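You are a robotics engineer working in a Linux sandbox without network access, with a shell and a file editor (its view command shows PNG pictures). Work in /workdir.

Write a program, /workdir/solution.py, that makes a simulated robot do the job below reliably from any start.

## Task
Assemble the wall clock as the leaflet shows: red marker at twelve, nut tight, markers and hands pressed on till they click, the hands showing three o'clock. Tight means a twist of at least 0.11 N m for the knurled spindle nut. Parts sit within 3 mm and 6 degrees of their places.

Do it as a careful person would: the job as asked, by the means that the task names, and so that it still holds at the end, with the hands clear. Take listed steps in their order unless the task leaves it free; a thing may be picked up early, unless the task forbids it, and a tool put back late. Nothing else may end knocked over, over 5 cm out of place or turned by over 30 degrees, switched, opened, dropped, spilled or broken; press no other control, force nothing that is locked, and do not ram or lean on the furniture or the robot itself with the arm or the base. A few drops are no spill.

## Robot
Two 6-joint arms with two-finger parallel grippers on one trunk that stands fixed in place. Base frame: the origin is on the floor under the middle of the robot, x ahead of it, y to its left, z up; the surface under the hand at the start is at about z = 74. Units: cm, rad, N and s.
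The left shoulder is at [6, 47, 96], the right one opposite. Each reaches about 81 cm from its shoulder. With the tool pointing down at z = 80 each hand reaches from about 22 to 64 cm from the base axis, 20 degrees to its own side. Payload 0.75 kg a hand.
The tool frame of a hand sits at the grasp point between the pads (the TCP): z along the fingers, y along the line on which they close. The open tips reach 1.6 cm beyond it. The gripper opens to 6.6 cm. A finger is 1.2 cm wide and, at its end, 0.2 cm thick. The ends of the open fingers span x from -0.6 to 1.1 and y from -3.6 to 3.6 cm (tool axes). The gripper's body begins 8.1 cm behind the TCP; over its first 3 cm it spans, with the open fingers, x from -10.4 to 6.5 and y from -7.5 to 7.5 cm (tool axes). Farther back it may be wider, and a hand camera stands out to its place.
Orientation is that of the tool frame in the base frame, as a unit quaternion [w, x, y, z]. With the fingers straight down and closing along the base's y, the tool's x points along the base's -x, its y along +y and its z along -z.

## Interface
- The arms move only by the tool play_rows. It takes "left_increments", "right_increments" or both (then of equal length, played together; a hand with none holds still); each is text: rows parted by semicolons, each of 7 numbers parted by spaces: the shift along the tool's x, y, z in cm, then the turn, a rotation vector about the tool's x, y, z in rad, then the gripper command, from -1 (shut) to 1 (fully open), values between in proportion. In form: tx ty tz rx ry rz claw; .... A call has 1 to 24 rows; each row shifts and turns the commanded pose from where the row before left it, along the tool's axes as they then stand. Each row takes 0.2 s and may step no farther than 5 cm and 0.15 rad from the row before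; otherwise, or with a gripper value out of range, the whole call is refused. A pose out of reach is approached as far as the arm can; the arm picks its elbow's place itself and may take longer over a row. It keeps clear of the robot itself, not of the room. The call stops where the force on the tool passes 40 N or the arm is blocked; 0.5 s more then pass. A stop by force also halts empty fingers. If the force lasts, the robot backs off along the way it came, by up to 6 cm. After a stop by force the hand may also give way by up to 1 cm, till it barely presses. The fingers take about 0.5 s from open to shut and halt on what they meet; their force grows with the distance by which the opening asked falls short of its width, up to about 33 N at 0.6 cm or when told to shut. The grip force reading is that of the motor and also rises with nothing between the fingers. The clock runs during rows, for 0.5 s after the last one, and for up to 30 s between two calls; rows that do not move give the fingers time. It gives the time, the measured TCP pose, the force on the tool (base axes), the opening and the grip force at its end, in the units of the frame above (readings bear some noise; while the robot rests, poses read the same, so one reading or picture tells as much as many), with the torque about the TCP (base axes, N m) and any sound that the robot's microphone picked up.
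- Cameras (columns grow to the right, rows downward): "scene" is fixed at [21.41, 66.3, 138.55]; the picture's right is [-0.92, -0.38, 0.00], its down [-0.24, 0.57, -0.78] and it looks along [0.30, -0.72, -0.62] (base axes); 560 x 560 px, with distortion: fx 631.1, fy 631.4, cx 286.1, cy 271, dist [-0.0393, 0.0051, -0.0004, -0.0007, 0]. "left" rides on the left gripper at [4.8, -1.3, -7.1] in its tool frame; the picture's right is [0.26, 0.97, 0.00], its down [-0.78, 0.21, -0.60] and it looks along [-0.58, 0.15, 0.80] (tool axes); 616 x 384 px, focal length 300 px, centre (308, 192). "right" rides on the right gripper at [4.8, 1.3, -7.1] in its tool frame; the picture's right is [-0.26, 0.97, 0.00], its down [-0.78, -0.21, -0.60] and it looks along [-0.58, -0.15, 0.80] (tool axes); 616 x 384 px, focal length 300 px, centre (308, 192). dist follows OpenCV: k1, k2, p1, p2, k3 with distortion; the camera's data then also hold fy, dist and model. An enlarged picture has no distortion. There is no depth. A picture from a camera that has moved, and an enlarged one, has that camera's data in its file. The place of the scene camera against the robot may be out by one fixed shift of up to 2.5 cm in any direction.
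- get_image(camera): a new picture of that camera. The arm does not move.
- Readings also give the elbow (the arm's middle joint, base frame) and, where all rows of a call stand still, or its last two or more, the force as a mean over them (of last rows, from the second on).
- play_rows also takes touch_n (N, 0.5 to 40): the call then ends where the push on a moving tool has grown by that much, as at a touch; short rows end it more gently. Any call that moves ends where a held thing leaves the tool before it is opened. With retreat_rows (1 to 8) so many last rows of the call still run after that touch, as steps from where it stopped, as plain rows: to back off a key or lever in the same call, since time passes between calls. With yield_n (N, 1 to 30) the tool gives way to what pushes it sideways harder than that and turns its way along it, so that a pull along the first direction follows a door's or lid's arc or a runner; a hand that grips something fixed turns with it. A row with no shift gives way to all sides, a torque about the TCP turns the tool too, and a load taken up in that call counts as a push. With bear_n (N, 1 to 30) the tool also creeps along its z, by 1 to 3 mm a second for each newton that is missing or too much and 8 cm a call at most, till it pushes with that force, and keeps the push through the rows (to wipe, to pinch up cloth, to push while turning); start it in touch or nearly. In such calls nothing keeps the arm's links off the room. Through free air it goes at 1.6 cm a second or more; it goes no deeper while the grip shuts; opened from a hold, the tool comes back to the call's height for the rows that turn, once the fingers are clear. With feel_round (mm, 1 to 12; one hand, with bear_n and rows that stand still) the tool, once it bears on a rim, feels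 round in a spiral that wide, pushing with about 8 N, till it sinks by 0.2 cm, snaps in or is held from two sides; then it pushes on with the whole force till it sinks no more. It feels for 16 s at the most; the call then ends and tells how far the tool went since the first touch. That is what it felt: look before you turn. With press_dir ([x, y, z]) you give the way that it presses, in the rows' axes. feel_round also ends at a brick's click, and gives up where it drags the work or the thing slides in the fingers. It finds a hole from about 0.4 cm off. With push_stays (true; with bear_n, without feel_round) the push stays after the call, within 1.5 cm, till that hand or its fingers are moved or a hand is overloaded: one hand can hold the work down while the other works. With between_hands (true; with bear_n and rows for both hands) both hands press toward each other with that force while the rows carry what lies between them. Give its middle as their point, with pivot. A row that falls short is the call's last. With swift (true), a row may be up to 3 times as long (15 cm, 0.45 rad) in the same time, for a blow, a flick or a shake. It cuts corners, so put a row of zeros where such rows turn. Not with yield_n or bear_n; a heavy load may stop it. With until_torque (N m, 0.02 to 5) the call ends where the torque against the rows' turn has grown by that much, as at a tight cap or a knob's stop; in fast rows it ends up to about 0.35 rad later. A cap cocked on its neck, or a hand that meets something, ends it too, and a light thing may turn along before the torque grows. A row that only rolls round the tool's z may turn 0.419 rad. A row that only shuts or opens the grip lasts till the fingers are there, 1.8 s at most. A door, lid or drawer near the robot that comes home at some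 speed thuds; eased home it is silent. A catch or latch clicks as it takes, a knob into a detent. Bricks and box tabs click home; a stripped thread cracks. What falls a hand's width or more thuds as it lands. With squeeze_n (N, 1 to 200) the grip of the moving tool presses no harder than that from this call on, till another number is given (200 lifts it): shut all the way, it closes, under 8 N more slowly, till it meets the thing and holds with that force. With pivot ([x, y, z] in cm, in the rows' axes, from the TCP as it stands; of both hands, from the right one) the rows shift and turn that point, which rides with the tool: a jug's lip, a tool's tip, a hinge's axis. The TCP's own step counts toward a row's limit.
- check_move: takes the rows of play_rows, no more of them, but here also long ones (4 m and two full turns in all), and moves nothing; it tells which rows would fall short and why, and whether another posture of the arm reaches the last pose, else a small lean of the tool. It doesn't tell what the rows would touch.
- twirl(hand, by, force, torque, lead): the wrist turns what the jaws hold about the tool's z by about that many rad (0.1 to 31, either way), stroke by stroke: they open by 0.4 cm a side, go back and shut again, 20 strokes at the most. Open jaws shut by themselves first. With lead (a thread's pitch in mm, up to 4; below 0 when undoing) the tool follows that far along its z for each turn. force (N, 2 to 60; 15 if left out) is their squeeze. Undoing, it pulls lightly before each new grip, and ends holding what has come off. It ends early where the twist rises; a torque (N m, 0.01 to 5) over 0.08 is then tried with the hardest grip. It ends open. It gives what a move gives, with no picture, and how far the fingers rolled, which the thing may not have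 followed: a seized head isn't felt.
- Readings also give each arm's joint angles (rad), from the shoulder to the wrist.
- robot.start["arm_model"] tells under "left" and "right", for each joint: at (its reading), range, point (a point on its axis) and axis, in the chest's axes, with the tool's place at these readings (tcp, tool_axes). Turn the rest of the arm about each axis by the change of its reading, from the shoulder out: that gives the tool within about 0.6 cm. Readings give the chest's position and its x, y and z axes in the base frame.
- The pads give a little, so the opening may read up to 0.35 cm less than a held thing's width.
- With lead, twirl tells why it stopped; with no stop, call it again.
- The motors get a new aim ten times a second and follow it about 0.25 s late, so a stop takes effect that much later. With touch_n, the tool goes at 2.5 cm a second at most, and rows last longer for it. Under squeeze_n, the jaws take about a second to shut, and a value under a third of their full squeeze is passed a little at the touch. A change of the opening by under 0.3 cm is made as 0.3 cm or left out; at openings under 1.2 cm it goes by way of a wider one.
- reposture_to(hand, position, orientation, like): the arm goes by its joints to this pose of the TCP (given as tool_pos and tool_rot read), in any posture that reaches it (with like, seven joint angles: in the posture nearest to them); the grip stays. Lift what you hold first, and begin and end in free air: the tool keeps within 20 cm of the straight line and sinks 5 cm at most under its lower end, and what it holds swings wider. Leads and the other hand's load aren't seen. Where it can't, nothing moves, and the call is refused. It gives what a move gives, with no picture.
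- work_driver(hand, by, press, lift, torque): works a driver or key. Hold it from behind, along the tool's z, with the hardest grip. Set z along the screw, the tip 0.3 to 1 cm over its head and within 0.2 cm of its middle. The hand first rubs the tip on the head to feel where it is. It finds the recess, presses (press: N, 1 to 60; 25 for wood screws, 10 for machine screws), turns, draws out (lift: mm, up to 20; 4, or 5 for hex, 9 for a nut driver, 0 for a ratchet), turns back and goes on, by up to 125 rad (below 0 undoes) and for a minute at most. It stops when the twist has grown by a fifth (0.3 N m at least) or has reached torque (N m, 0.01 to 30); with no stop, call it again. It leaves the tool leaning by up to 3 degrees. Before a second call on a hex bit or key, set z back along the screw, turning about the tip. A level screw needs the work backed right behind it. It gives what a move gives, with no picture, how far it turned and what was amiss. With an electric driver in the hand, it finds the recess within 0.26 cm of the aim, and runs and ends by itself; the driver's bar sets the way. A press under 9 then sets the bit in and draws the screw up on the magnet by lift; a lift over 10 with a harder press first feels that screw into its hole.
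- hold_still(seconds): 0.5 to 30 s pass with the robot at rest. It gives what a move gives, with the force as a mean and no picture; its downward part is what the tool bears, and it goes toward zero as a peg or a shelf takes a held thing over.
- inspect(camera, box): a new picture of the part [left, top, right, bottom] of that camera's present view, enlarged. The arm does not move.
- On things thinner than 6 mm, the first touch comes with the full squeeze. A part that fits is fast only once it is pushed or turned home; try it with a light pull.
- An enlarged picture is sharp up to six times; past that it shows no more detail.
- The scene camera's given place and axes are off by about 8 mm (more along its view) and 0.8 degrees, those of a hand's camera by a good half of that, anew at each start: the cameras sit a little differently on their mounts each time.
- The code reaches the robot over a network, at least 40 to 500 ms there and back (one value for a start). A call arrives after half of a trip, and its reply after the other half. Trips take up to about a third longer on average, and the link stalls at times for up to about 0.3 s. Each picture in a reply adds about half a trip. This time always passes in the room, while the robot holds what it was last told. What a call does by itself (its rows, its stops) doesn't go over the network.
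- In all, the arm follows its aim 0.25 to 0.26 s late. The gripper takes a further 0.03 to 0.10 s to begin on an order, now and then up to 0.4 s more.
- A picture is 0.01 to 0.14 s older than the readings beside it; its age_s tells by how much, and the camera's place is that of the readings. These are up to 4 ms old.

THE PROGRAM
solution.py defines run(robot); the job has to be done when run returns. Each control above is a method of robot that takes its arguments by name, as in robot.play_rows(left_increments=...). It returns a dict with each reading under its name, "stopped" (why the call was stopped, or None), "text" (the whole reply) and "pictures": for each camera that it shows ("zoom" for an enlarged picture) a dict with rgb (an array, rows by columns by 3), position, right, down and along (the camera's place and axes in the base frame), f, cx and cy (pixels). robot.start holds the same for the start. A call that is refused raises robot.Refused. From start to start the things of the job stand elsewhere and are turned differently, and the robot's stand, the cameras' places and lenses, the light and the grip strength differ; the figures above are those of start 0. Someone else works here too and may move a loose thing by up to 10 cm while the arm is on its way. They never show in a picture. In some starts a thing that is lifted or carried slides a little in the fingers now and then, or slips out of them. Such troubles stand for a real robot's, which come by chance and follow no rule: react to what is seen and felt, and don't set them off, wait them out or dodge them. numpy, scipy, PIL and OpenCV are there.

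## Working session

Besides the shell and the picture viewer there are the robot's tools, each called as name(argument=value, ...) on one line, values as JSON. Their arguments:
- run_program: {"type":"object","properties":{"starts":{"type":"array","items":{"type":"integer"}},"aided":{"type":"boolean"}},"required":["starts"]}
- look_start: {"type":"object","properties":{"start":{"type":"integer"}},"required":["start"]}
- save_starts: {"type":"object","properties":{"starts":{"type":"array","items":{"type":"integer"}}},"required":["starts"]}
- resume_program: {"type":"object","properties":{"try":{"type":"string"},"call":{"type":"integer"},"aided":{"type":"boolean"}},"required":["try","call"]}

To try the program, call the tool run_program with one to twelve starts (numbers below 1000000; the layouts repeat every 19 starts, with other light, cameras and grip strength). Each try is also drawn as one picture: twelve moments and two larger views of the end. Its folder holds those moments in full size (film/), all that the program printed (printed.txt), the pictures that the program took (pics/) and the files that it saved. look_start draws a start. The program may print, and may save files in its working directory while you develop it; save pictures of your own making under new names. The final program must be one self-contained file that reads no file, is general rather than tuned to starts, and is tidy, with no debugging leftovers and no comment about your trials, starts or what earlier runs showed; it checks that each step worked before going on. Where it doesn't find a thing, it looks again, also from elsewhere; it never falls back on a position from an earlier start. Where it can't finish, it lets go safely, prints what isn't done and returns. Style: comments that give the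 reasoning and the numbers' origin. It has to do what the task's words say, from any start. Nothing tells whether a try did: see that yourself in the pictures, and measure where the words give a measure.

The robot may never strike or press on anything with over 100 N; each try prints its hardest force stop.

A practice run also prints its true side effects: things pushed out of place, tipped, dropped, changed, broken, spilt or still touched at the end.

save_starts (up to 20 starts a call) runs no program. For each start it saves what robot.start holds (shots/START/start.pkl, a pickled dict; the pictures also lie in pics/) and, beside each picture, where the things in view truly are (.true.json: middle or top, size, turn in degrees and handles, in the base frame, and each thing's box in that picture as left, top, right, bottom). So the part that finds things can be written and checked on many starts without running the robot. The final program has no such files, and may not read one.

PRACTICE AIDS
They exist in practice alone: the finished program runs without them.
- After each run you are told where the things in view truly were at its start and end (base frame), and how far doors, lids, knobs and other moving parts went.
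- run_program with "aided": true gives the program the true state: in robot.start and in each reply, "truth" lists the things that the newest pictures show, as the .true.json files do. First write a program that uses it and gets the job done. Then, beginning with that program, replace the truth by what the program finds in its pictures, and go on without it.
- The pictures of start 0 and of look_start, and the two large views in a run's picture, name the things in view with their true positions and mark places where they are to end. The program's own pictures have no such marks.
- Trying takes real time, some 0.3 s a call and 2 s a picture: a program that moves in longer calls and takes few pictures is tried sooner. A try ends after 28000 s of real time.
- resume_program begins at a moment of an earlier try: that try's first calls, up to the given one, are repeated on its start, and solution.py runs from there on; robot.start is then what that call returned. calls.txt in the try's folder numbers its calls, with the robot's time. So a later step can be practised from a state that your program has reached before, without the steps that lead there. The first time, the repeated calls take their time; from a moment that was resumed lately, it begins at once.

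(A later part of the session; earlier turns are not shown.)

```bash
cd /workdir/dev/src; cat 40_arm.py 45_room.py
```

```text
# --------------------------------------------------------------------------
# The arms
# --------------------------------------------------------------------------

# Link lengths and the upper arm's kink, from robot.start["arm_model"].
UPPER, KINK, FORE, HAND = np.hypot(30, 6), np.arctan2(6, 30), 30.0, 20.0

# The joints' ranges less a margin, narrowed so that the elbow never gets
# straight (0.2) nor the wrist flat (0): there the arm no longer follows. Nor
# does the upper arm lean back far enough to put the elbow into the wall.
JOINT_LOW = np.array([-2.0, -0.3, 0.5, -2.3, 0.33, -2.9])
JOINT_HIGH = np.array([2.0, 1.18, 2.95, 2.3, 2.08, 2.9])

ROW_SHIFT, ROW_TURN = 4.0, 0.14       # a row may step 5 cm and 0.15 rad
FULL_WIDTH = 6.6
TOUCH = 9.0                           # N; on the way down friction alone reads up to 7
SHOULDER = np.eye(6)[1]               # this way the shoulder lowers the arm
STICKING = 0.05                       # rad; it rises only once its command is this far ahead
# N m per rad that a joint lags its command, measured with the fingertips on the table.
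STIFFNESS = np.array([300, 220, 450, 150, 280, 100])


def forward(shoulder, q):
    q = deg(q)
    T = pose(shoulder) @ turn(2, q[0]) @ turn(1, q[1] + deg(KINK)) @ pose(UP * UPPER)
    T = T @ turn(1, q[2] - deg(KINK)) @ pose(UP * FORE)
    return T @ turn(2, q[3]) @ turn(1, q[4]) @ turn(2, q[5]) @ pose(UP * HAND)


def inverse(shoulder, T):
    """Joint angles for one pose or many, elbow up; out of reach it comes out straight."""
    x, y, z = (T[..., :3, 3] - HAND * T[..., :3, 2] - shoulder).T
    swing, out = np.arctan2(y, x), np.hypot(x, y)
    far = np.hypot(out, z)
    upper = np.arctan2(out, z) - np.arccos(np.minimum(1, (UPPER ** 2 + far ** 2 - FORE ** 2) / (2 * UPPER * far)))
    fore = np.arctan2(out - UPPER * np.sin(upper), z - UPPER * np.cos(upper))
    # M is the tool's orientation in the forearm's axes.
    M = Rotation.from_euler("ZY", np.array([swing, fore]).T).inv().as_matrix() @ T[..., :3, :3]
    return np.array([swing, upper - KINK, fore - upper + KINK, np.arctan2(M[..., 1, 2], M[..., 0, 2]),
                     np.arccos(M[..., 2, 2].clip(-1, 1)), np.arctan2(M[..., 2, 1], -M[..., 2, 0])]).T


class Arm:
    """One arm, told where its fingertips are truly to go.

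    The readings are off by some degrees. They are put right by `errors`: six
    joint offsets, a shift of the shoulder and the camera's seat on the wrist,
    which calibrate() finds. `eye` is the camera's pose in the grip frame: the
    tool's axes, with the origin between the ends of the fingers.
    """

    def __init__(self, robot, side):
        self.robot, self.side = robot, side
        self.sign = 1 if side == "left" else -1
        self.shoulder = np.add(robot.start["chest position"], robot.start["arm_model"][side]["point"][1])
        self.errors = np.zeros(15)
        self.claw, self.parked = 1.0, False
        self.clicked, self.catches = False, 0
        self.take(robot.start)
        self.aim, self.anchored = self.tool, False
        self.sag = 0.0            # how far the shoulder hangs below its command on the way down
        self.mount = inv(self.tool) @ self.camera_of(robot.start["pictures"][side])
        # The brightest third of the first picture is mostly the white table.
        rgb = robot.start["pictures"][side]["rgb"].astype(float)
        light = rgb[rgb.mean(2) > np.percentile(rgb.mean(2), 70)]
        self.white = np.median(light / light.mean(1, keepdims=True), axis=0)
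        self.eye = shifted(self.mount, [-0.2, 0, -1.55])

    def take(self, reply):
        self.reply = reply
        w, x, y, z = reply[self.side + "_tool_rot"]
        self.tool = pose(reply[self.side + "_tool_pos"], Rotation.from_quat([x, y, z, w]).as_matrix())
        self.width = reply[self.side + "_gripper_width"]
        self.force = np.array(reply[self.side + "_force"])
        self.twist = -np.dot(reply[self.side + "_wrist_torque"], self.tool[:3, 2])
        self.listen(reply)

    def listen(self, reply):
        """A catch snaps as it takes a part, and pops if it lets go again."""
        for sound in re.findall("snap|click|pop", " ".join(re.findall("heard: .*", reply["text"]))):
            self.clicked = sound != "pop"
            self.catches += 1 if self.clicked else -1

    @staticmethod
    def camera_of(picture):
        axes = np.c_[picture["right"], picture["down"], picture["along"]]
        return pose(picture["position"], Rotation.from_matrix(axes).as_matrix())

    def posture(self):
        return inverse(self.shoulder, self.tool)

    def command(self):
        return inverse(self.shoulder, self.aim)

    def lag(self):
        return self.command() - self.posture()

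    def astray(self):
        """Whether it is farther from its command than friction explains, in free air.

        The robot silently cuts short a command that comes too near itself.
        """
        return np.abs(self.lag() + 0.03 * SHOULDER).max() > 0.045

    def camera(self, q=None, errors=None):
        """Where the camera truly is, now or at the joint readings q."""
        q = self.posture() if q is None else q
        e = self.errors if errors is None else errors
        return forward(self.shoulder + e[6:9], q + e[:6]) @ twist(e[9:]) @ self.mount

    def grip(self, q=None):
        return self.camera(q) @ inv(self.eye)

    def roll_axis(self):
        """Where the last joint's axis passes between the pads, in the grip frame."""
        tool = self.eye @ inv(twist(self.errors[9:]) @ self.mount)
        return tool[:3, 3] - tool[:3, 2] * (tool[2, 3] + 0.3)

    def joints(self, grip):
        """The joint readings that bring the grip frame to this pose."""
        e = self.errors
        tool = grip @ self.eye @ inv(twist(e[9:]) @ self.mount)
        return inverse(self.shoulder + e[6:9], tool) - e[:6]

    def spare(self, grips):
        """How many rad the joints have left at these poses; below 0 out of reach."""
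        q = self.joints(grips)
        return np.minimum(q - JOINT_LOW, JOINT_HIGH - q).min(-1)

    def strain(self, grips, hover, least):
        """How awkward it is to work at these poses, coming from `hover` cm above.

        Near a straight elbow or a flat wrist a small step takes a large turn
        of the joints, and the hand jumps by millimetres. Near a joint's end
        nothing is left for a grasp that comes out a little differently.
        """
        cost = 0.2 * (1 - grips[..., 2, 2] ** 2)
        for poses in (grips, raised(grips, hover)):
            _, _, elbow, _, wrist, roll = self.joints(poses).T
            spare = self.spare(poses)
            cost = cost + np.where(spare > least, 2 * np.maximum(1.0 - elbow, 0) + 2 * np.maximum(0.65 - wrist, 0)
                                   + 0.02 * np.abs(roll) + 8 * np.maximum(0.06 - spare, 0), np.inf)
        return cost

    def play(self, aims, **options):
        """Command these tool poses, a row each; False if that was stopped."""
        rows = []
        for aim in aims:
            step = untwist(inv(self.aim) @ aim)
            most = 0.41 if norm(step[:5]) < 1e-6 else 0.148       # a pure roll may be longer
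            for left in range(int(max(norm(step[:3]) / 4.9, norm(step[3:]) / most)) + 1, 0, -1):
                step = untwist(inv(self.aim) @ aim) / left
                rows.append(" ".join(f"{v:.5f}" for v in [*step, self.claw]))
                self.aim = self.aim @ twist(step)
        for first in range(0, len(rows), 24):
            text = ";".join(rows[first:first + 24])
            self.take(self.robot.play_rows(**{self.side + "_increments": text}, **options))
            if self.reply["stopped"]:
                break
        # The hardest push leaves a joint 0.1 rad behind.
        if self.reply["stopped"] or np.abs(self.lag()).max() > 0.15:
            self.aim, self.anchored = self.tool, False
            return False
        return True

    def follow(self, aims):
        if not self.play(aims):
            raise Trouble(f"the {self.side} arm was held back ({self.reply['stopped'] or 'by its own limits'})")

    def anchor(self):
        """Rows add to a command that can't be read; in free air, set it outright."""
        if self.astray():
            self.aim, self.anchored = self.tool, False
        if not self.anchored:
            x, y, z, w = Rotation.from_matrix(self.aim[:3, :3]).as_quat()
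            with suppress(self.robot.Refused):
                self.take(self.robot.reposture_to(hand=self.side, position=self.aim[:3, 3].tolist(),
                                                  orientation=[w, x, y, z],
                                                  like=self.reply[self.side + "_joint angles"]))
                self.anchored = True

    def swing(self, stops):
        """Go by the joints through these postures, so the wrist never turns over."""
        path = []
        for a, b in zip(stops, stops[1:]):
            for n in range(2, 100):
                aims = [forward(self.shoulder, q) for q in np.linspace(a, b, n)]
                steps = np.array([untwist(inv(p) @ q) for p, q in zip(aims, aims[1:])])
                if norm(steps[:, :3], axis=1).max() < ROW_SHIFT and norm(steps[:, 3:], axis=1).max() < ROW_TURN:
                    break
            path += aims[1:]
        self.follow(path + path[-1:])

    def slide(self, grip):
        """Go to a pose close by, and arrive with the shoulder on its way down.

        The command moves by what is still missing, so that whatever the soft
        joints lag behind it is made good.
        """
        start, wanted = self.command(), self.joints(grip)
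        goal = start + wanted - self.posture()
        goal[1] = wanted[1] - self.sag
        if wanted[1] < self.posture()[1] - 0.004:
            self.swing([start, start - STICKING * SHOULDER, goal - 1.2 * STICKING * SHOULDER, goal])
        else:
            self.swing([start, (start + goal) / 2, goal])

    def lift(self, by):
        """Go straight up. The shoulder gets its lead first, or the other joints would drag the hand sideways."""
        lead = -STICKING * norm((self.tool[:3, 3] - self.shoulder)[:2]) / 55
        return self.play([forward(self.shoulder, inverse(self.shoulder, raised(self.tool, h)) + lead * SHOULDER)
                          for h in np.linspace(0, by, int(by / 0.7) + 2)])

    def steer(self, grip, point, height):
        """One step down toward `height` above a pose, and to right over it.

        What counts is where `point` (grip frame) gets to. Its last millimetres
        sideways are made by the wrist alone, whose joints stick the least; and
        the hand never goes up, as the shoulder would not follow.
        """
        miss = apply(grip, point) - apply(self.grip(), point)
        sink = min(miss[2] + height, 0)
        miss[2] = 0
        if norm(miss) > 0.4:
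            return self.slide(raised(grip, self.height_over(grip, point) + sink / 2))
        wrist, along = self.aim[:3, 3] - HAND * self.aim[:3, 2], self.aim[:3, 2]
        miss[2] = -miss @ along / min(along[2], -0.6)
        spin = Rotation.from_rotvec(np.cross(along, miss) / (HAND + 1.5 + point[2])).as_matrix()
        n = int(-sink / 0.5) + 1
        self.follow([pose(wrist + k / n * sink * UP, spin) @ shifted(self.aim, -wrist) for k in range(1, n + 1)])

    def lower(self, grip, point, height=0.0, within=0.17):
        """Come down to `height` over a pose, and `within` cm beside it; False if it met something first.

        The shoulder moves in jumps of up to 0.45 cm, so the last step is made
        no shorter than that, and the last 0.15 cm are not insisted on.
        """
        for _ in range(12):
            left = self.height_over(grip, point) - height
            if self.force[2] > TOUCH or left < 0.15 and self.off_line(grip, point) < within:
                break
            stay = left if left < 0.15 else 0 if left < 0.9 else max(0.55, 0.45 * left)
            self.steer(grip, point, height + stay)
        return self.height_over(grip, point) - height < 0.25

    def roll(self, angle, step, **options):
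        """Let the fingers go where `claw` says, then turn the last joint alone; False if stopped."""
        n = int(abs(angle) / step) + 1
        return self.play([self.aim @ turn(2, deg(angle) * k / n) for k in range(n + 1)], **options)

    def push(self, force):
        """One step toward pushing straight down with `force` N.

        A command that simply lies lower would shove sideways nearly as hard,
        so each joint is given the lead that its share of the force calls for.
        """
        q, tip = self.posture(), [0, 0, 1.5]
        levers = np.array([apply(forward(self.shoulder, q + d), tip) - apply(forward(self.shoulder, q), tip)
                           for d in np.eye(6) * 1e-4]) / 1e-2
        lead = 0.8 * levers @ (self.force - force * UP) / STIFFNESS
        return self.play([forward(self.shoulder, self.command() + lead)] * 2)

    def height_over(self, grip, point):
        return (apply(self.grip(), point) - apply(grip, point))[2]

    def off_line(self, grip, point):
        return norm((apply(self.grip(), point) - apply(grip, point))[:2])

    def set_claw(self, width):
        self.claw = float(np.clip(2 * width / FULL_WIDTH - 1, -1, 1))

    def open_to(self, width, **options):
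        self.set_claw(width)
        self.play([self.aim], **options)

    def look(self, points=None):
        """A picture; with `points`, enlarged round them if that is worth it."""
        part = None
        if points is not None:
            picture = self.robot.start["pictures"][self.side]
            size = np.array(picture["rgb"].shape[1::-1])
            uv = View(picture, self.camera()).project(points)
            # Past six times an enlargement shows no more.
            half = size / 2 * np.clip(np.max(np.ptp(uv, axis=0) / size), 1 / 6, 1)
            middle = np.clip((uv.min(0) + uv.max(0)) / 2, half, size - half)
            if half[0] < 0.45 * size[0]:
                part = [int(round(v)) for v in (*(middle - half), *(middle + half))]
        reply = self.robot.inspect(camera=self.side, box=part) if part else self.robot.get_image(camera=self.side)
        picture = reply["pictures"]["zoom" if part else self.side]
        self.listen(reply)
        # The arm creeps, so the picture's own pose is the better reading.
        self.tool = self.camera_of(picture) @ inv(self.mount)
        view = View(picture, self.camera(), self.white)
        view.posture = self.posture()
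        view.hidden = view.cover(fingers(self.width, 6.7), self.grip(), view.f / 150)
        return view

    def facing(self, point, distance, yaw, tilt, above=0.0):
        """The grip pose from which the camera sees `point` that far off.

        The point comes `above` degrees over the picture's middle, where the
        fingers hide less.
        """
        T = pointing(yaw, tilt)
        ray = apply(self.eye, distance * np.array([0, -np.sin(rad(above)), np.cos(rad(above))]))
        return pose(point - T[:3, :3] @ ray, T[:3, :3])

    def find_fingers(self):
        """Measure `eye` from the fingers' outline at three openings; False if that isn't clear."""
        sights = []
        for width in (1.6, 4.0, FULL_WIDTH):
            self.open_to(width)
            self.play([self.aim] * 2)
            view = self.look(apply(self.grip(), box([-2, 2], [-4.5, 4.5], [0])))
            view.camera, view.hidden = self.eye, 0 * view.hidden
            sights.append((view, fingers(self.width)))
        # The camera sits up to 0.8 cm off its drawing, so begin all round.
        fits = [fit_outline(sights, "black", pose([x, y, 0]), [1, 1, 1, 1, 1, 1], (30, 16, 8), np.eye(4))
                for x in (-0.6, 0, 0.6) for y in (-0.6, 0, 0.6)]
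        T = max(fits, key=lambda T: outline_score(sights, "black", T))
        T = fit_outline(sights, "black", T, [1, 1, 1, 1, 1, 1], prior=np.eye(4))
        if outline_score(sights, "black", T) < SURE:
            return False
        self.eye = inv(T) @ self.eye
        return True
# --------------------------------------------------------------------------
# What is in the way
# --------------------------------------------------------------------------

def slab(T, half_x, half_y, radius=0.0):
    """An obstacle: all that lies under a rounded rectangle in the plane z = 0 of T."""
    return np.r_[inv(T)[:3].ravel(), half_x, half_y, radius]


def bounds(points):
    """The level slab that holds these points: round or square, whichever is smaller."""
    flat, top = np.float32(points[:, :2]), points[:, 2].max()
    middle, radius = cv2.minEnclosingCircle(flat)
    (x, y), (length, width), yaw = cv2.minAreaRect(flat)
    if np.pi * radius ** 2 < length * width:
        return slab(pose([*middle, top]), 0, 0, radius)
    return slab(pose([x, y, top]) @ turn(2, yaw), length / 2, width / 2)


def gaps(points, slabs):
    """For each slab and point, how far the point is beside it and over it."""
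    slabs = np.array(slabs)
    frames = slabs[:, :12].reshape(-1, 3, 4)
    x, y, over = (frames[:, :, :3] @ np.atleast_2d(points).T + frames[:, :, 3:]).swapaxes(0, 1)
    u, v = np.abs(x) - slabs[:, 12:13], np.abs(y) - slabs[:, 13:14]
    return signed_distance(u, v) - slabs[:, 14:], over


def signed_distance(u, v):
    """How far a point lies outside the corner u, v < 0; below 0 inside it."""
    return np.sqrt(np.maximum(u, 0) ** 2 + np.maximum(v, 0) ** 2) + np.minimum(np.maximum(u, v), 0)


def clearance(points, slabs):
    """The least distance from the points to the slabs; below 0 inside one."""
    return signed_distance(*gaps(points, slabs)).min()


def ground(point, slabs, margin=0.0):
    """The height of the highest slab, grown by `margin`, at a point's x and y."""
    beside, over = gaps(point, slabs)
    return point[2] - over[beside < margin].min()
```

```bash
cd /workdir/dev/src; cat 50_dial.py 55_parts.py
```

```text
# --------------------------------------------------------------------------
# The dial
# --------------------------------------------------------------------------

SQUARE_HOURS = {"blue": 9, "green": 6, "yellow": 3, "red": 12}      # as the leaflet shows

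# Where the parts on the spindle sit when fitted, in the dial's frame.
SEATS = {"rosette": np.eye(4), "nut": pose(UP * 0.8),
         "hour hand": pose(UP * 1.9) @ turn(2, -90), "minute hand": pose(UP * 2.9)}
SPINDLE = 3.7
NUT_TRAVEL = 0.7              # the nut meets its thread this far over its seat


def socket(hour):
    """A socket's mouth in the dial's frame: z up from the face, x toward twelve."""
    return turn(2, -30 * hour) @ pose([SOCKET_RING, 0, 0])


def fit_points(view, points, uv, T):
    """The pose near T at which these points fall on these pixels, and their misses."""
    def misses(x):
        return (view.project(apply(T @ twist(x), points)) - uv).ravel()
    fit = least_squares(misses, np.zeros(6), loss="soft_l1", f_scale=0.5, x_scale=[1, 1, 1, 0.1, 0.1, 0.1])
    return T @ twist(fit.x), norm(fit.fun.reshape(-1, 2), axis=1)


def dark_spots(view):
    """Middles of the compact dark spots that lie on a bright ground."""
    bright = view.rgb.max(2).astype(np.float32)
    white = np.percentile(bright, 97)
    size = int(view.f * 0.15) | 1
    ground = cv2.morphologyEx(cv2.GaussianBlur(bright, (0, 0), 1), cv2.MORPH_CLOSE, np.ones((size, size)))
    dark = ((bright < 0.6 * ground) & (ground > 0.7 * white)).astype(np.uint8)
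    spots = []
    for contour in cv2.findContours(dark, cv2.RETR_LIST, cv2.CHAIN_APPROX_NONE)[0]:
        hull = cv2.convexHull(contour)
        m = cv2.moments(hull)
        if m["m00"] > 25 and cv2.contourArea(contour) > 0.85 * m["m00"] and view.shows(hull[:, 0]).all():
            spots.append([m["m10"] / m["m00"], m["m01"] / m["m00"]])
    return np.array(spots).reshape(-1, 2)


def find_sockets(view, level):
    """The dial's pose, but for whole hours, from its ring of empty sockets."""
    uv = dark_spots(view)
    if len(uv) < 8:
        return None, 0
    spots = view.on_plane(uv, pose(UP * level))
    ring = np.array([socket(hour)[:3, 3] for hour in range(12)])
    best = (0, None, None)
    # Try each pair of spots as neighbours (4.7 cm apart) or as next but one (9 cm).
    for a in spots:
        for b in spots:
            for hour in (1, 2):
                side = ring[hour] - ring[0]
                if abs(norm(b - a) / norm(side) - 1) < 0.2:
                    R = turn(2, heading(b - a) - heading(side))
                    scale = norm(b - a) / norm(side)
                    T = pose(a - apply(R, scale * ring[0])) @ R
                    gaps = norm(apply(T, scale * ring)[:, None] - spots, axis=2)
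                    score = np.maximum(1.5 - gaps.min(1), 0).sum()
                    if score > best[0]:
                        best = (score, raised(T, level), gaps)
    _, T, gaps = best
    if T is None or (gaps.min(1) < 1.5).sum() < 7:
        return None, 0
    hours, nearest = np.flatnonzero(gaps.min(1) < 1.5), gaps.argmin(1)
    for _ in range(3):
        T, misses = fit_points(view, ring[hours], uv[nearest[hours]], T)
        gaps = norm(view.project(apply(T, ring))[:, None] - uv, axis=2)
        hours, nearest = np.flatnonzero(gaps.min(1) < view.f / 200), gaps.argmin(1)
        if len(hours) < 7:
            return None, 0
    return T, len(hours)


class Dial:
    """The dial, known again by its terrazzo pattern once markers fill its sockets."""

    HALF, SCALE = 12, 20          # the map spans 24 cm at 0.5 mm a pixel

    def __init__(self, view, T):
        # Numerals stand 6.4 cm out, at the quarters only. All are of one
        # height, so the two figures of "12" spread the widest.
        flat, valid = view.flat(T, self.HALF, self.SCALE)
        bright = flat.max(2)
        y, x = np.nonzero((bright < 0.68 * np.median(bright[100:-100, 100:-100])) & (valid > 0))
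        spots = self.from_map(np.c_[x, y])
        ink = [spots[norm(spots - socket(hour)[:3, 3] * 6.4 / SOCKET_RING, axis=1) < 1.4]
               for hour in range(12)]
        quarters = max((range(k, 12, 3) for k in range(3)), key=lambda hours: min(len(ink[h]) for h in hours))
        if min(len(ink[hour]) for hour in quarters) < 60:
            raise Trouble("the numerals are not all in view")
        *_, (second, _), (widest, twelve) = sorted((ink[hour].var(0).sum(), hour) for hour in quarters)
        if widest < 1.25 * second:
            raise Trouble("no numeral is clearly the twelve")
        self.pose = T @ turn(2, -30 * twelve)
        self.points, self.looks = self.features(view, self.pose, DIAL_RADIUS - 0.5)

    def from_map(self, uv, half=HALF):
        uv = np.reshape(uv, (-1, 2)) / self.SCALE
        return np.c_[uv[:, 0] - half, half - uv[:, 1], np.zeros(len(uv))]

    def features(self, view, T, radius):
        half = int(radius) + 2
        flat, valid = view.flat(T, half, self.SCALE)
        # The chips are pale; each one's darkest colour channel shows it best.
        keys, looks = cv2.SIFT_create(contrastThreshold=0.02, enable_precise_upscale=True).detectAndCompute(
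            flat.min(2), cv2.erode(valid, np.ones((7, 7))))
        if not keys:
            return np.zeros((0, 3)), None
        points = self.from_map([key.pt for key in keys], half)
        inside = norm(points, axis=1) < radius
        return points[inside], looks[inside]

    def locate(self, view, least=20):
        """The dial's pose by at `least` so many chips in this view, or None."""
        T = self.pose
        # First search wide, as it may have been moved; then lay the picture
        # on the pose found, where the pattern has its true shape.
        for radius, miss in ((DIAL_RADIUS + 6, 0.6), (DIAL_RADIUS, 0.15)):
            points, looks = self.features(view, T, radius)
            if len(points) < least:
                return None
            pairs = np.array([(a.trainIdx, a.queryIdx) for a, b in
                              cv2.BFMatcher().knnMatch(looks, self.looks, k=2)
                              if a.distance < 0.8 * b.distance]).reshape(-1, 2)
            if len(pairs) < least:
                return None
            known, seen = self.points[pairs[:, 0]], points[pairs[:, 1]]
            mapping, agree = cv2.findHomography(known[:, :2], seen[:, :2], cv2.RANSAC, miss)
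            if mapping is None or agree.sum() < least:
                return None
            agree = agree[:, 0] > 0
            uv = view.project(apply(T, seen[agree]))
            (x, y), spin = self.rigid(known[agree], seen[agree])
            T, misses = fit_points(view, known[agree], uv, T @ pose([x, y, 0]) @ turn(2, spin))
        return T if np.median(misses) < view.f / 200 else None

    @staticmethod
    def rigid(a, b):
        a, b = a[:, 0] + 1j * a[:, 1], b[:, 0] + 1j * b[:, 1]
        spin = np.angle(np.vdot(a - a.mean(), b - b.mean()))
        shift = b.mean() - a.mean() * np.exp(1j * spin)
        return (shift.real, shift.imag), deg(spin)
# --------------------------------------------------------------------------
# The parts: how they can lie, how they are told apart, how they are held
# --------------------------------------------------------------------------

MARKERS, HANDS = ("round", "square"), ("hour hand", "minute hand")
# Slack in a fit. One picture tells height and tilt poorly, so these are left
# free only for a part that fits no way of resting: it leans on something.
RESTING, LEANING = [0.5, 0.5, 0.03, 0.5, 0.5, 20], [0.5, 0.5, 0.6, 25, 25, 20]


class Part:
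    """A part, and where it is (None while that is not known)."""

    def __init__(self, kind, colour):
        self.kind, self.colour = kind, colour
        self.name = f"{colour} {kind}" + " marker" * (kind in MARKERS)
        self.pieces = SHAPES[kind]
        self.width, self.height = np.ptp(self.pieces[0], axis=0)[1:]
        self.pose = None
        self.place = None         # in the dial's frame, once it has been put there
        self.clicked, self.done, self.tries, self.fault = False, False, 0, ""

    def middle(self, T=None):
        """The middle of the head, disc or hub."""
        return apply(self.pose if T is None else T, UP * self.height / 2)

    def points(self, T=None):
        return apply(self.pose if T is None else T, np.vstack(self.pieces))

    def slabs(self):
        return [bounds(apply(self.pose, piece)) for piece in self.pieces]

    def lying(self, floor, yaw):
        """Its pose when it lies by itself with its middle over the point `floor`."""
        if self.kind not in MARKERS:
            return pose(floor) @ turn(2, yaw)
        return (pose(floor + UP * self.width / 2) @ turn(2, yaw) @ turn(1, 90)
                @ pose(-UP * self.height / 2))

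    def ends(self):
        """How a marker stands on a floor: on its peg (it takes a tilt of 11 degrees to topple), or on its head."""
        return [pose(UP * PEG), pose(UP * self.height) @ turn(0, 180)]

    def spins(self):
        """The turns about its axis that leave it looking the same."""
        step = 360 if self.kind in HANDS else 90 if self.kind == "square" else 15
        return np.array([turn(2, angle) for angle in range(0, 360, step)])

    def holds(self, cramped=False):
        """The ways to hold it: grip pose in its frame, and what each is worth less."""
        beyond = pose(UP * 0.3)           # the tips pass the gripped spot by this much
        if self.kind in MARKERS and cramped:
            # Against a wall: off its middle, askew, or with one finger passing it closely.
            grips = ([pose(UP * z) @ pointing(0, side * tilt) for z in (0.25, 1.2)
                      for tilt in (55, 70, 85, 100, 125) for side in (-1, 1)]
                     + [pose([x, 0, 0.2]) @ turn(0, side) @ turn(1, tilt)
                        for side in (-90, 90) for x in (-0.4, 0.4) for tilt in (-25, 0, 25)])
            return [(grip @ turn(2, skew) @ pose([0, y, 0.3]), 0.9 + 2 * abs(y) + 0.03 * abs(skew))
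                    for grip in grips for y, skew in ((0, 0), (-0.22, 0), (0.22, 0), (0, -18), (0, 18))]
        if self.kind in MARKERS:
            # A lying marker is stood up by taking it aslant and setting it
            # down aslant, the two slants making 90 degrees. The wider angles
            # only shift it or tip it off its head, and a hold between head
            # and peg's end only shifts it.
            sides = (20, 30, 40, 46, 50, 54, 70, 90, 110, 130, 140, 160, 180, -40, -70, -90, -110, -130, -140, -160)
            return ([(pose(UP * (0.92 if abs(tilt) < 120 else 0.48)) @ pointing(0, tilt) @ beyond, 0.0)
                     for tilt in sides]
                    + [(pose(UP * 0.2) @ turn(0, side) @ turn(1, tilt) @ beyond, 0.6)
                       for side in (-90, 90) for tilt in (-50, -40, -25, 0, 25, 40, 50)])
        holds = []
        for yaw in range(0, 360, 15) if self.kind in HANDS else [0]:
            # The tips stay over a hand's blade, unless they pass on both sides of it.
            high = self.kind in HANDS and abs(wrap(yaw, 180)) > 15
            for tilt in (-20, 0, 10, 20, 30, 38, 46, 52):
                z = (0.5 if high else 0.2) + 0.3 * np.cos(rad(tilt)) + 0.5 * abs(np.sin(rad(tilt)))
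                holds.append((pose(UP * z) @ pointing(yaw, tilt) @ beyond, 0.6 * high))
        return holds

    @staticmethod
    def by_ends(hold):
        return abs(hold[2, 1]) > 0.7

    def grip_width(self, hold):
        """How wide it is between the fingers."""
        return np.ptp(np.vstack(self.pieces)[:, 2]) if self.by_ends(hold) else self.width

    def fit(self, view, T, slack, reaches=(20, 10, 6, 4, 3, 2)):
        """The outline score and its pose, as this view shows it near T."""
        sights = [(view, self.pieces)]
        T = fit_outline(sights, self.colour, T, slack, reaches)
        if self.kind == "round" and abs(T[2, 2]) < 0.7:
            # Its roll can't be seen; keep y level, as the fingers will close along it.
            T = T @ turn(2, heading(T[2, :2]) + 180)
        return outline_score(sights, self.colour, T), T

    def resting(self, view, uv, levels, supports):
        """All the poses in which it could rest under pixel `uv`."""
        step = 6 if self.kind in HANDS else 15 if self.kind in MARKERS else 360
        for name, level in levels.items():
            floor = view.on_plane(uv, pose(UP * (level + self.height / 2)))[0] + UP * level
            low, high = (ground(floor, supports, margin) for margin in (-1, 1))
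            if self.kind not in MARKERS and name == "post" or min(abs(level - low), abs(level - high)) < 0.2:
                yield from (self.lying(floor, yaw) for yaw in range(0, 360, step))
                if self.kind in MARKERS:
                    # It may stand in a rack's hole, loose in a socket, or on its peg or its head.
                    for end in [np.eye(4)] if name == "rack" else self.ends() + [pose(UP * PROUD)] * (name == "dial"):
                        floor = view.on_plane(uv, pose(UP * (level + self.middle(end)[2])))[0] + UP * level
                        yield from (pose(floor) @ turn(2, yaw) @ end
                                    for yaw in (range(0, 90, step) if self.kind == "square" else [0]))

    def recognise(self, view, poses, supports, slack=RESTING):
        """The score and pose of the best fit that starts from one of these poses."""
        def merit(fit):
            # It can't be sunk into anything, and no marker is up on a post. In
            # doubt take it to be the higher: the hand then stays clear of it.
            score, T = fit
            sunk = max(-0.2 - clearance(apply(T, self.pieces[0]), supports), 0)
            aloft = self.points(T)[:, 2].min() > ground(self.middle(T), supports, 0.2) + 0.4
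            return score - 0.3 * sunk - 0.1 * (aloft and self.kind in MARKERS) + 0.04 * T[2, 3]

        rough = sorted((align(view, self.pieces, self.colour, T) for T in poses), key=merit, reverse=True)
        return max((self.fit(view, T, slack) for _, T in rough[:6]), default=(0, None), key=merit)


def disc(size):
    return cv2.getStructuringElement(cv2.MORPH_ELLIPSE, (int(size) | 1, int(size) | 1))


def spots(view, colour, width, level):
    """Points at `level` where there is a patch of this colour, about `width` across."""
    plane, half, scale = pose([*view.camera[:2, 3], level]), 32, 8
    like, valid = view.flat(plane, half, scale, view.likeness(colour))
    # Drop what is under 1.1 cm across (holes, blades, chips) or over 6 cm.
    like = cv2.morphologyEx(cv2.GaussianBlur(like, (0, 0), 1.5), cv2.MORPH_OPEN, disc(1.1 * scale))
    like -= cv2.morphologyEx(like, cv2.MORPH_OPEN, disc(6 * scale))
    like = cv2.filter2D(like, -1, disc(width * scale) / disc(width * scale).sum())
    # The parts stand out by 0.45 or more, mostly by 0.7.
    peaks = (like == cv2.dilate(like, disc(2.4 * scale))) & (like > 0.4)
    v, u = np.nonzero(peaks & (cv2.erode(valid, disc(3 * scale)) > 0))
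    return apply(plane, np.c_[u / scale - half, half - v / scale, 0 * u])
```

```bash
cd /workdir/dev/src; cat 60_cell.py 65_survey.py
```

```text
# --------------------------------------------------------------------------
# Getting about, and getting to know the arms
# --------------------------------------------------------------------------

TABLE = 74.0
# The work board with its two racks, in the board's frame: z up from its top,
# x away from the robot. Some parts wait on posts.
BOARD, BOARD_HALF = 0.9, (17.1, 40.25)
RACK, RACK_HALF, RACK_PLACES = 1.5, (4.8, 7.5), ((-4.8, 24.0), (-4.8, -23.45))
POST = 1.0
# The robot stands on a platform, 8 cm high and ending at x = 14.5. By
# check_move it lets the gripper come no nearer to that than 4 cm.
PLATFORM = slab(pose([-35.5, 0, TABLE + 8 + 4]), 50 + 4, 100)
# A wall runs along the table's right end, 59 to 70 cm from the robot's middle.
WALL = slab(pose([0, -57, 0]) @ turn(0, -90), 500, 500)


class Cell:
    """The arms and all that is known of the things round them."""

    def __init__(self, robot):
        self.robot = robot
        self.arms = [Arm(robot, "left"), Arm(robot, "right")]
        self.level = TABLE + BOARD
        self.dial = self.board = None
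        self.lost_at = None       # where a part was last known to be, till it has been searched for
        self.posts, self.random = [], np.random.default_rng(0)
        # In the order of the leaflet's steps.
        self.parts = ([Part("square", colour) for colour in SQUARE_HOURS] + [Part("round", "black") for _ in range(8)]
                      + [Part("rosette", "orange"), Part("nut", "brass"),
                         Part("hour hand", "black"), Part("minute hand", "teal")])

    def supports(self):
        """All that a part may rest on."""
        return ([slab(pose(UP * (self.level - BOARD)), 500, 500), slab(self.board, *BOARD_HALF),
                 slab(self.dial.pose, 0, 0, DIAL_RADIUS)]
                + [slab(self.board @ pose([*place, RACK]), *RACK_HALF) for place in RACK_PLACES])

    def obstacles(self, without=()):
        if self.board is None:
            return [WALL, slab(pose(UP * (self.level + 9)), 500, 500)]
        leaflet = slab(self.board @ pose([BOARD_HALF[0] + 2, 0, 0]) @ turn(1, -72), 30, 60)
        return (self.supports() + [PLATFORM, WALL, leaflet, slab(self.dial.pose @ pose(UP * SPINDLE), 0, 0, 0.3)]
                + [bounds(apply(self.board, post)) for post in self.posts]
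                + [s for part in self.parts if part not in without and part.pose is not None for s in part.slabs()])

    def recognise(self, part, view, point, slack=RESTING):
        """The score and pose of a part that may rest in any way where the view shows `point`."""
        levels = {"table": self.level - BOARD, "board": self.level, "post": self.level + POST,
                  "rack": self.level + RACK, "dial": self.dial.pose[2, 3]}
        view.screens = self.supports()[2:]
        poses = part.resting(view, view.project(point), levels, self.supports())
        return part.recognise(view, poses, self.supports(), slack)

    def see(self, part, view):
        """Take a part's pose afresh from a close view; False if that doesn't show it there."""
        view.screens = self.supports()[2:]
        score, T = part.recognise(view, [part.pose @ turn(2, yaw) for yaw in (0, -8, 8)], self.supports())
        # It may have rolled or fallen, or be on another level than it seemed from afar.
        for slack, margin in ((RESTING, 0.05), (LEANING, 0.15)):
            if score + margin < 1:
                other, there = self.recognise(part, view, part.middle(), slack)
                if other > max(score + margin, SURE):
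                    score, T = other, there
        if score > LIKELY:
            # If it seems sunk into the floor, it is that much nearer.
            sunk = ground(part.middle(T), self.supports(), -1) - apply(T, part.pieces[0])[:, 2].min()
            sight = view.camera[:3, 3] - part.middle(T)
            part.pose = shifted(T, max(sunk, 0) * sight / sight[2])
        return score > LIKELY

    def travel(self, arm, grip, load=np.zeros((0, 3))):
        """Take the hand to a pose in free air, in an arc as high as need be."""
        for other in self.arms:
            if other is not arm and not other.parked:
                self.park(other)
        self.arc(arm, arm.joints(grip), load)

    def arc(self, arm, goal, load=np.zeros((0, 3))):
        hull, slabs = np.vstack([BODY, finger_skin(arm.width), load]), self.obstacles()

        def room(q):
            return clearance(apply(arm.grip(q), hull), slabs)

        def lifted(q, lift):
            return q - np.clip(q[1] - JOINT_LOW[1] + 0.08, 0, lift) * SHOULDER

        for _ in range(2):
            arm.anchor()
            start, arm.parked = arm.command(), False
            # The arm cuts corners and sags, so on the way it needs more room than at rest.
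            needed = 3.0 if np.abs(goal - start).max() > 0.3 else min(2.0, room(start), room(goal)) - 0.3
            for lift in np.arange(0, 0.6, 0.05):
                if min(map(room, np.linspace(lifted(start, lift), lifted(goal, lift), 14))) > needed:
                    break
            # Always arrive from above: the shoulder then hangs only about 0.008 rad low.
            stops = [start, lifted(start, lift), lifted(goal, lift + 1.2 * STICKING), goal - 0.008 * SHOULDER]
            arm.swing(stops if lift else stops[1:])
            if not arm.astray():
                break
        arm.sag = np.clip(-arm.lag()[1], 0.005, 0.014)

    def park(self, arm):
        self.arc(arm, arm.joints(pose([36, arm.sign * 40, self.level + 24]) @ pointing(0)))
        arm.parked = True

    def viewpoints(self, arm, point, distances, tilts, above=10.0, room=2.0):
        """Poses in reach and in the clear from which the camera faces `point`, the nearest first."""
        hull, slabs = np.vstack([BODY, finger_skin(FULL_WIDTH)]), self.obstacles()
        grips = np.array([arm.facing(point, distance, yaw, tilt, above)
                          for distance in distances for tilt in tilts for yaw in range(0, 360, 20)])
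        return sorted((grip for grip in grips[arm.spare(grips) > 0] if clearance(apply(grip, hull), slabs) > room),
                      key=lambda grip: norm(arm.joints(grip) - arm.posture()))

    def move_board(self, T):
        for part in self.parts:
            if part.pose is not None and part.place is None:
                part.pose = T @ inv(self.board) @ part.pose
        self.board = T

    def follow_dial(self, view, least=20):
        """Take the dial's pose from this view, if it shows it; what is fitted goes along."""
        T = self.dial.locate(view, least)
        if T is None:
            return False
        for part in self.parts:
            if part.place is not None:
                part.pose = T @ part.place
        self.dial.pose = T
        return True

    def refind_dial(self, arm, load=np.zeros((0, 3))):
        """Look for the dial from higher up, and then 10 cm to each side."""
        for x, y in ((0, 0), (0, 10), (0, -10), (-10, 0), (10, 0)):
            for grip in self.viewpoints(arm, self.dial.pose[:3, 3] + [x, y, 0], [27], [-25, -5], 14)[:1]:
                self.travel(arm, grip, load)
                if self.follow_dial(arm.look()):
                    return
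        raise Trouble("the dial is not to be seen")

    def find_dial(self):
        """Search the table for the ring of sockets, and map the dial from right above."""
        face = self.level + DIAL_HEIGHT
        for arm in self.arms[::-1]:
            for x, y in ((44, 0), (44, -14), (44, 14), (32, 0), (56, 0), (44, -28), (44, 28)):
                middle = np.array([x, y, face])
                for attempt in range(4):
                    grips = self.viewpoints(arm, middle, [36], [-25], 12)
                    if not grips:
                        break
                    self.travel(arm, grips[min(attempt // 2 * 2, len(grips) - 1)])
                    view = arm.look(apply(pose(middle), drum((DIAL_RADIUS + 2, 0))) if attempt else None)
                    T, count = find_sockets(view, face)
                    if T is None:
                        break
                    middle = T[:3, 3]
                    if attempt and count >= 10:
                        with suppress(Trouble):
                            self.dial = Dial(view, T)
                            return
        raise Trouble("the dial was not found")

    def dial_sightings(self, arm, count):
        """The dial as seen from postures that differ as much as they can."""
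        grips = self.viewpoints(arm, self.dial.pose[:3, 3], [20, 27, 34], [-45, -25, -5, 12, 28])
        postures = np.array([arm.joints(grip) for grip in grips])
        # The big joints have the smaller sweeps, so they count for more.
        scaled = postures * [4, 3, 2, 1.5, 1.5, 0.7]
        chosen = [0]
        while len(chosen) <= count:
            chosen.append(norm(scaled[:, None] - scaled[chosen], axis=2).min(1).argmax())
        left, sightings = [grips[k] for k in chosen[1:]], []
        while left:
            left.sort(key=lambda grip: np.abs(arm.joints(grip) - arm.posture()).max())
            with suppress(Trouble):
                self.travel(arm, left.pop(0))
                view = arm.look(apply(self.dial.pose, drum((DIAL_RADIUS + 2, 0))))
                T = self.dial.locate(view)
                if T is not None:
                    sightings.append((view.posture, inv(view.camera) @ T))
        return sightings

    def calibrate(self):
        """Find the errors of both arms' readings, those that make the dial stand still; False if none do."""
        sightings = [self.dial_sightings(arm, 12) for arm in self.arms]
        if min(map(len, sightings)) < 8:
            return False
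        spread = np.r_[[0.03] * 6, [0.5] * 3, [0.5] * 3, [0.03] * 3]

        def misses(x):
            dial = inv(self.dial.pose @ twist(x[30:]))
            # A sighting is good to about 0.4 mm and 0.1 degree.
            return np.concatenate(
                [untwist(dial @ arm.camera(q, e) @ seen) / np.repeat([0.04, rad(0.1)], 3)
                 for arm, e, own in zip(self.arms, x[:30].reshape(2, 15), sightings) for q, seen in own]
                + [x[:30] / np.tile(spread, 2)])

        fit = least_squares(misses, np.zeros(36), x_scale="jac")
        fit = least_squares(misses, fit.x, x_scale="jac", loss="soft_l1", f_scale=2)
        # More than two stray sightings mean that the dial was moved meanwhile.
        if (norm(fit.fun[:-30].reshape(-1, 6), axis=1) > 10).sum() > 2:
            return False
        self.dial.pose = self.dial.pose @ twist(fit.x[30:])
        for arm, errors in zip(self.arms, fit.x[:30].reshape(2, 15)):
            arm.errors = errors
        self.level = self.dial.pose[2, 3] - DIAL_HEIGHT
        return True

    def prepare(self):
        """Get to know the fingers, the dial and the arms."""
        for arm in self.arms:
            # The black fingers show best over a bare part of the table.
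            for x, y in ((28, 38), (26, 28), (32, 44), (28, 18)):
                self.travel(arm, arm.facing([x, arm.sign * y, TABLE], 24, 0, -20))
                if arm.find_fingers():
                    break
            else:
                raise Trouble(f"the {arm.side} fingers were not made out")
        for _ in range(3):
            self.find_dial()
            if self.calibrate():
                return
        raise Trouble("the arms could not be calibrated")
# --------------------------------------------------------------------------
# Finding the board and the parts
# --------------------------------------------------------------------------

class Survey:
    """One search for the parts whose place is not known; each round looks from new places."""

    # All of the table between the robot's platform and the leaflet.
    WHOLE = box(np.arange(21, 71, 3), np.arange(-54, 52, 3), [TABLE + BOARD])

    def __init__(self, cell):
        self.cell, self.eyes = cell, []

    def missing(self):
        return [part for part in self.cell.parts if part.pose is None]

    def search(self, near=None):
        """Look round the point `near`, if given, and then everywhere, till all are found."""
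        for count, where in enumerate(("near", "near") * (near is not None) + ("table", "board", "table")):
            if not self.missing():
                break
            area = self.WHOLE
            if where == "near":
                # A thing may have been moved by 10 cm.
                area = area[norm((area - near)[:, :2], axis=1) < 13]
            elif where == "board" and self.cell.board is not None:
                area = area[gaps(area, [slab(self.cell.board, *BOARD_HALF)])[0][0] < 0]
            views, close_ups = self.photograph(area)
            if self.find_board(views):
                self.name(close_ups, RESTING, SURE)
                if count:
                    # With more freedom, other things too fit fairly well.
                    self.name(close_ups, LEANING, 0.88)

    def tour(self, area):
        """Arms and poses that between them show all of the area from above."""
        options = []
        for arm in self.cell.arms:
            frame = View(self.cell.robot.start["pictures"][arm.side], arm.eye)
            frame.hidden = frame.cover(fingers(0, 6.7), np.eye(4), 25)
            frame.hidden[:15], frame.hidden[-15:], frame.hidden[:, :15], frame.hidden[:, -15:] = 1, 1, 1, 1
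            aims = box([29, 44, 58], arm.sign * np.arange(-3, 46, 12), [self.cell.level])
            # Scattered, so that a second search doesn't just repeat the first.
            for aim in aims + self.cell.random.uniform(-2, 2, aims.shape) * [1, 1, 0]:
                for grip in self.cell.viewpoints(arm, aim, [32], [-28], 14):
                    eye = (grip @ arm.eye)[:3, 3]
                    if all(norm(eye - other) > 7 for other in self.eyes):
                        # Seen more aslant than 37 degrees, a marker may hide behind a rack.
                        steep = norm((area - eye)[:, :2], axis=1) < 0.75 * (eye[2] - self.cell.level)
                        options.append((arm, grip, steep & frame.shows(frame.project(apply(inv(grip), area)))))
        unseen, tour = np.ones(len(area), bool), []
        while options:
            arm, grip, shown = max(options, key=lambda option: (option[2] & unseen).sum())
            if (shown & unseen).sum() < 0.012 * len(area):
                break
            unseen &= ~shown
            tour.append((arm, grip))
            self.eyes.append((grip @ arm.eye)[:3, 3])
        return sorted(tour, key=lambda stop: (stop[0].sign, stop[0].joints(stop[1])[5]))

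    def photograph(self, area):
        """Views of the area, and close-ups of all in it that may be a missing part."""
        cell, views, close_ups = self.cell, [], []
        first_time = cell.board is None
        for arm, grip in self.tour(area):
            arm.open_to(0)
            try:
                cell.travel(arm, grip)
            except Trouble:
                continue
            view = arm.look()
            views.append(view)
            # From this far, a sliver of the dial would give a poor pose.
            cell.follow_dial(view, 80)
            # Known things need no second look, nor does the dial while it is bare.
            known = np.array([cell.dial.pose[:3, 3]] + [part.middle() for part in cell.parts if part.pose is not None])
            known = view.on_plane(view.project(known), pose(UP * (cell.level + 1.2)))[:, :2]
            taken = []
            for colour, width in {part.colour: part.width for part in self.missing()[::-1]}.items():
                for point in spots(view, colour, width, cell.level + 1.2):
                    on_dial = norm(view.on_plane(view.project(point), cell.dial.pose)) < DIAL_RADIUS
                    seen = sum(c == colour and norm(p - point) < 1.2 for _, c, p in close_ups)
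                    if (norm((area - point)[:, :2], axis=1).min() > 3 or seen > 1 or on_dial and first_time
                            or norm(known - point[:2], axis=1).min() < 0.9):
                        continue
                    if not any(norm(p - point) < 1.2 for _, p in taken):
                        taken.append((arm.look(point + drum((3.4, 0))), point))
                    close_ups.append((min(taken, key=lambda t: norm(t[1] - point))[0], colour, point))
        return views, close_ups

    def find_board(self, views):
        """Place the board by its two wooden racks; if it has moved, so has all on it."""
        cell = self.cell
        racks = [box([-RACK_HALF[0], RACK_HALF[0]], [-RACK_HALF[1], RACK_HALF[1]], [0, RACK]) + [*place, 0]
                 for place in RACK_PLACES]
        sights, slack = [(view, racks) for view in views], [2, 2, 0.02, 0.01, 0.01, 5]
        guesses = [] if cell.board is None else [cell.board]
        plane = pose([45, 0, cell.level + RACK])
        like, valid = np.array([view.flat(plane, 50, 4, view.likeness("wood").clip(0, 1)) for view in views]).swapaxes(0, 1)
        wood = cv2.blur((like * valid).sum(0) / np.maximum(valid.sum(0), 1), (50, 50))
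        wood[:, :100] = wood[:, 300:] = 0
        middles = []
        for _ in racks:
            v, u = np.unravel_index(wood.argmax(), wood.shape)
            middles.append(apply(plane, [u / 4 - 50, 50 - v / 4, -RACK]))
            cv2.circle(wood, (int(u), int(v)), 80, 0, -1)
        right, left = sorted(middles, key=lambda middle: middle[1])
        guesses.append(pose(left) @ turn(2, heading(left - right) - 90) @ pose([*-np.array(RACK_PLACES[0]), 0]))
        for guess in guesses:
            T = fit_outline(sights, "wood", guess, slack, (20, 10, 6, 3, 2))
            if outline_score(sights, "wood", T) > 0.75:
                if cell.board is None or norm(apply(T, racks) - apply(cell.board, racks), axis=2).max() > 0.7:
                    cell.move_board(T)
                break
        return cell.board is not None

    def name(self, close_ups, slack, least):
        """Give each missing part the best-fitting sighting that no other part has."""
        fits = [(*self.cell.recognise(part, view, point, slack), part.name) for view, colour, point in close_ups
                for part in {part.kind: part for part in self.missing() if part.colour == colour}.values()]
        for score, T, name in sorted(fits, key=lambda fit: -fit[0]):
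            others = [part.middle() for part in self.cell.parts if part.pose is not None]
            for part in [part for part in self.missing() if part.name == name][:1]:
                if score > least and all(norm(part.middle(T) - other) > 1.3 for other in others):
                    part.pose = T
```

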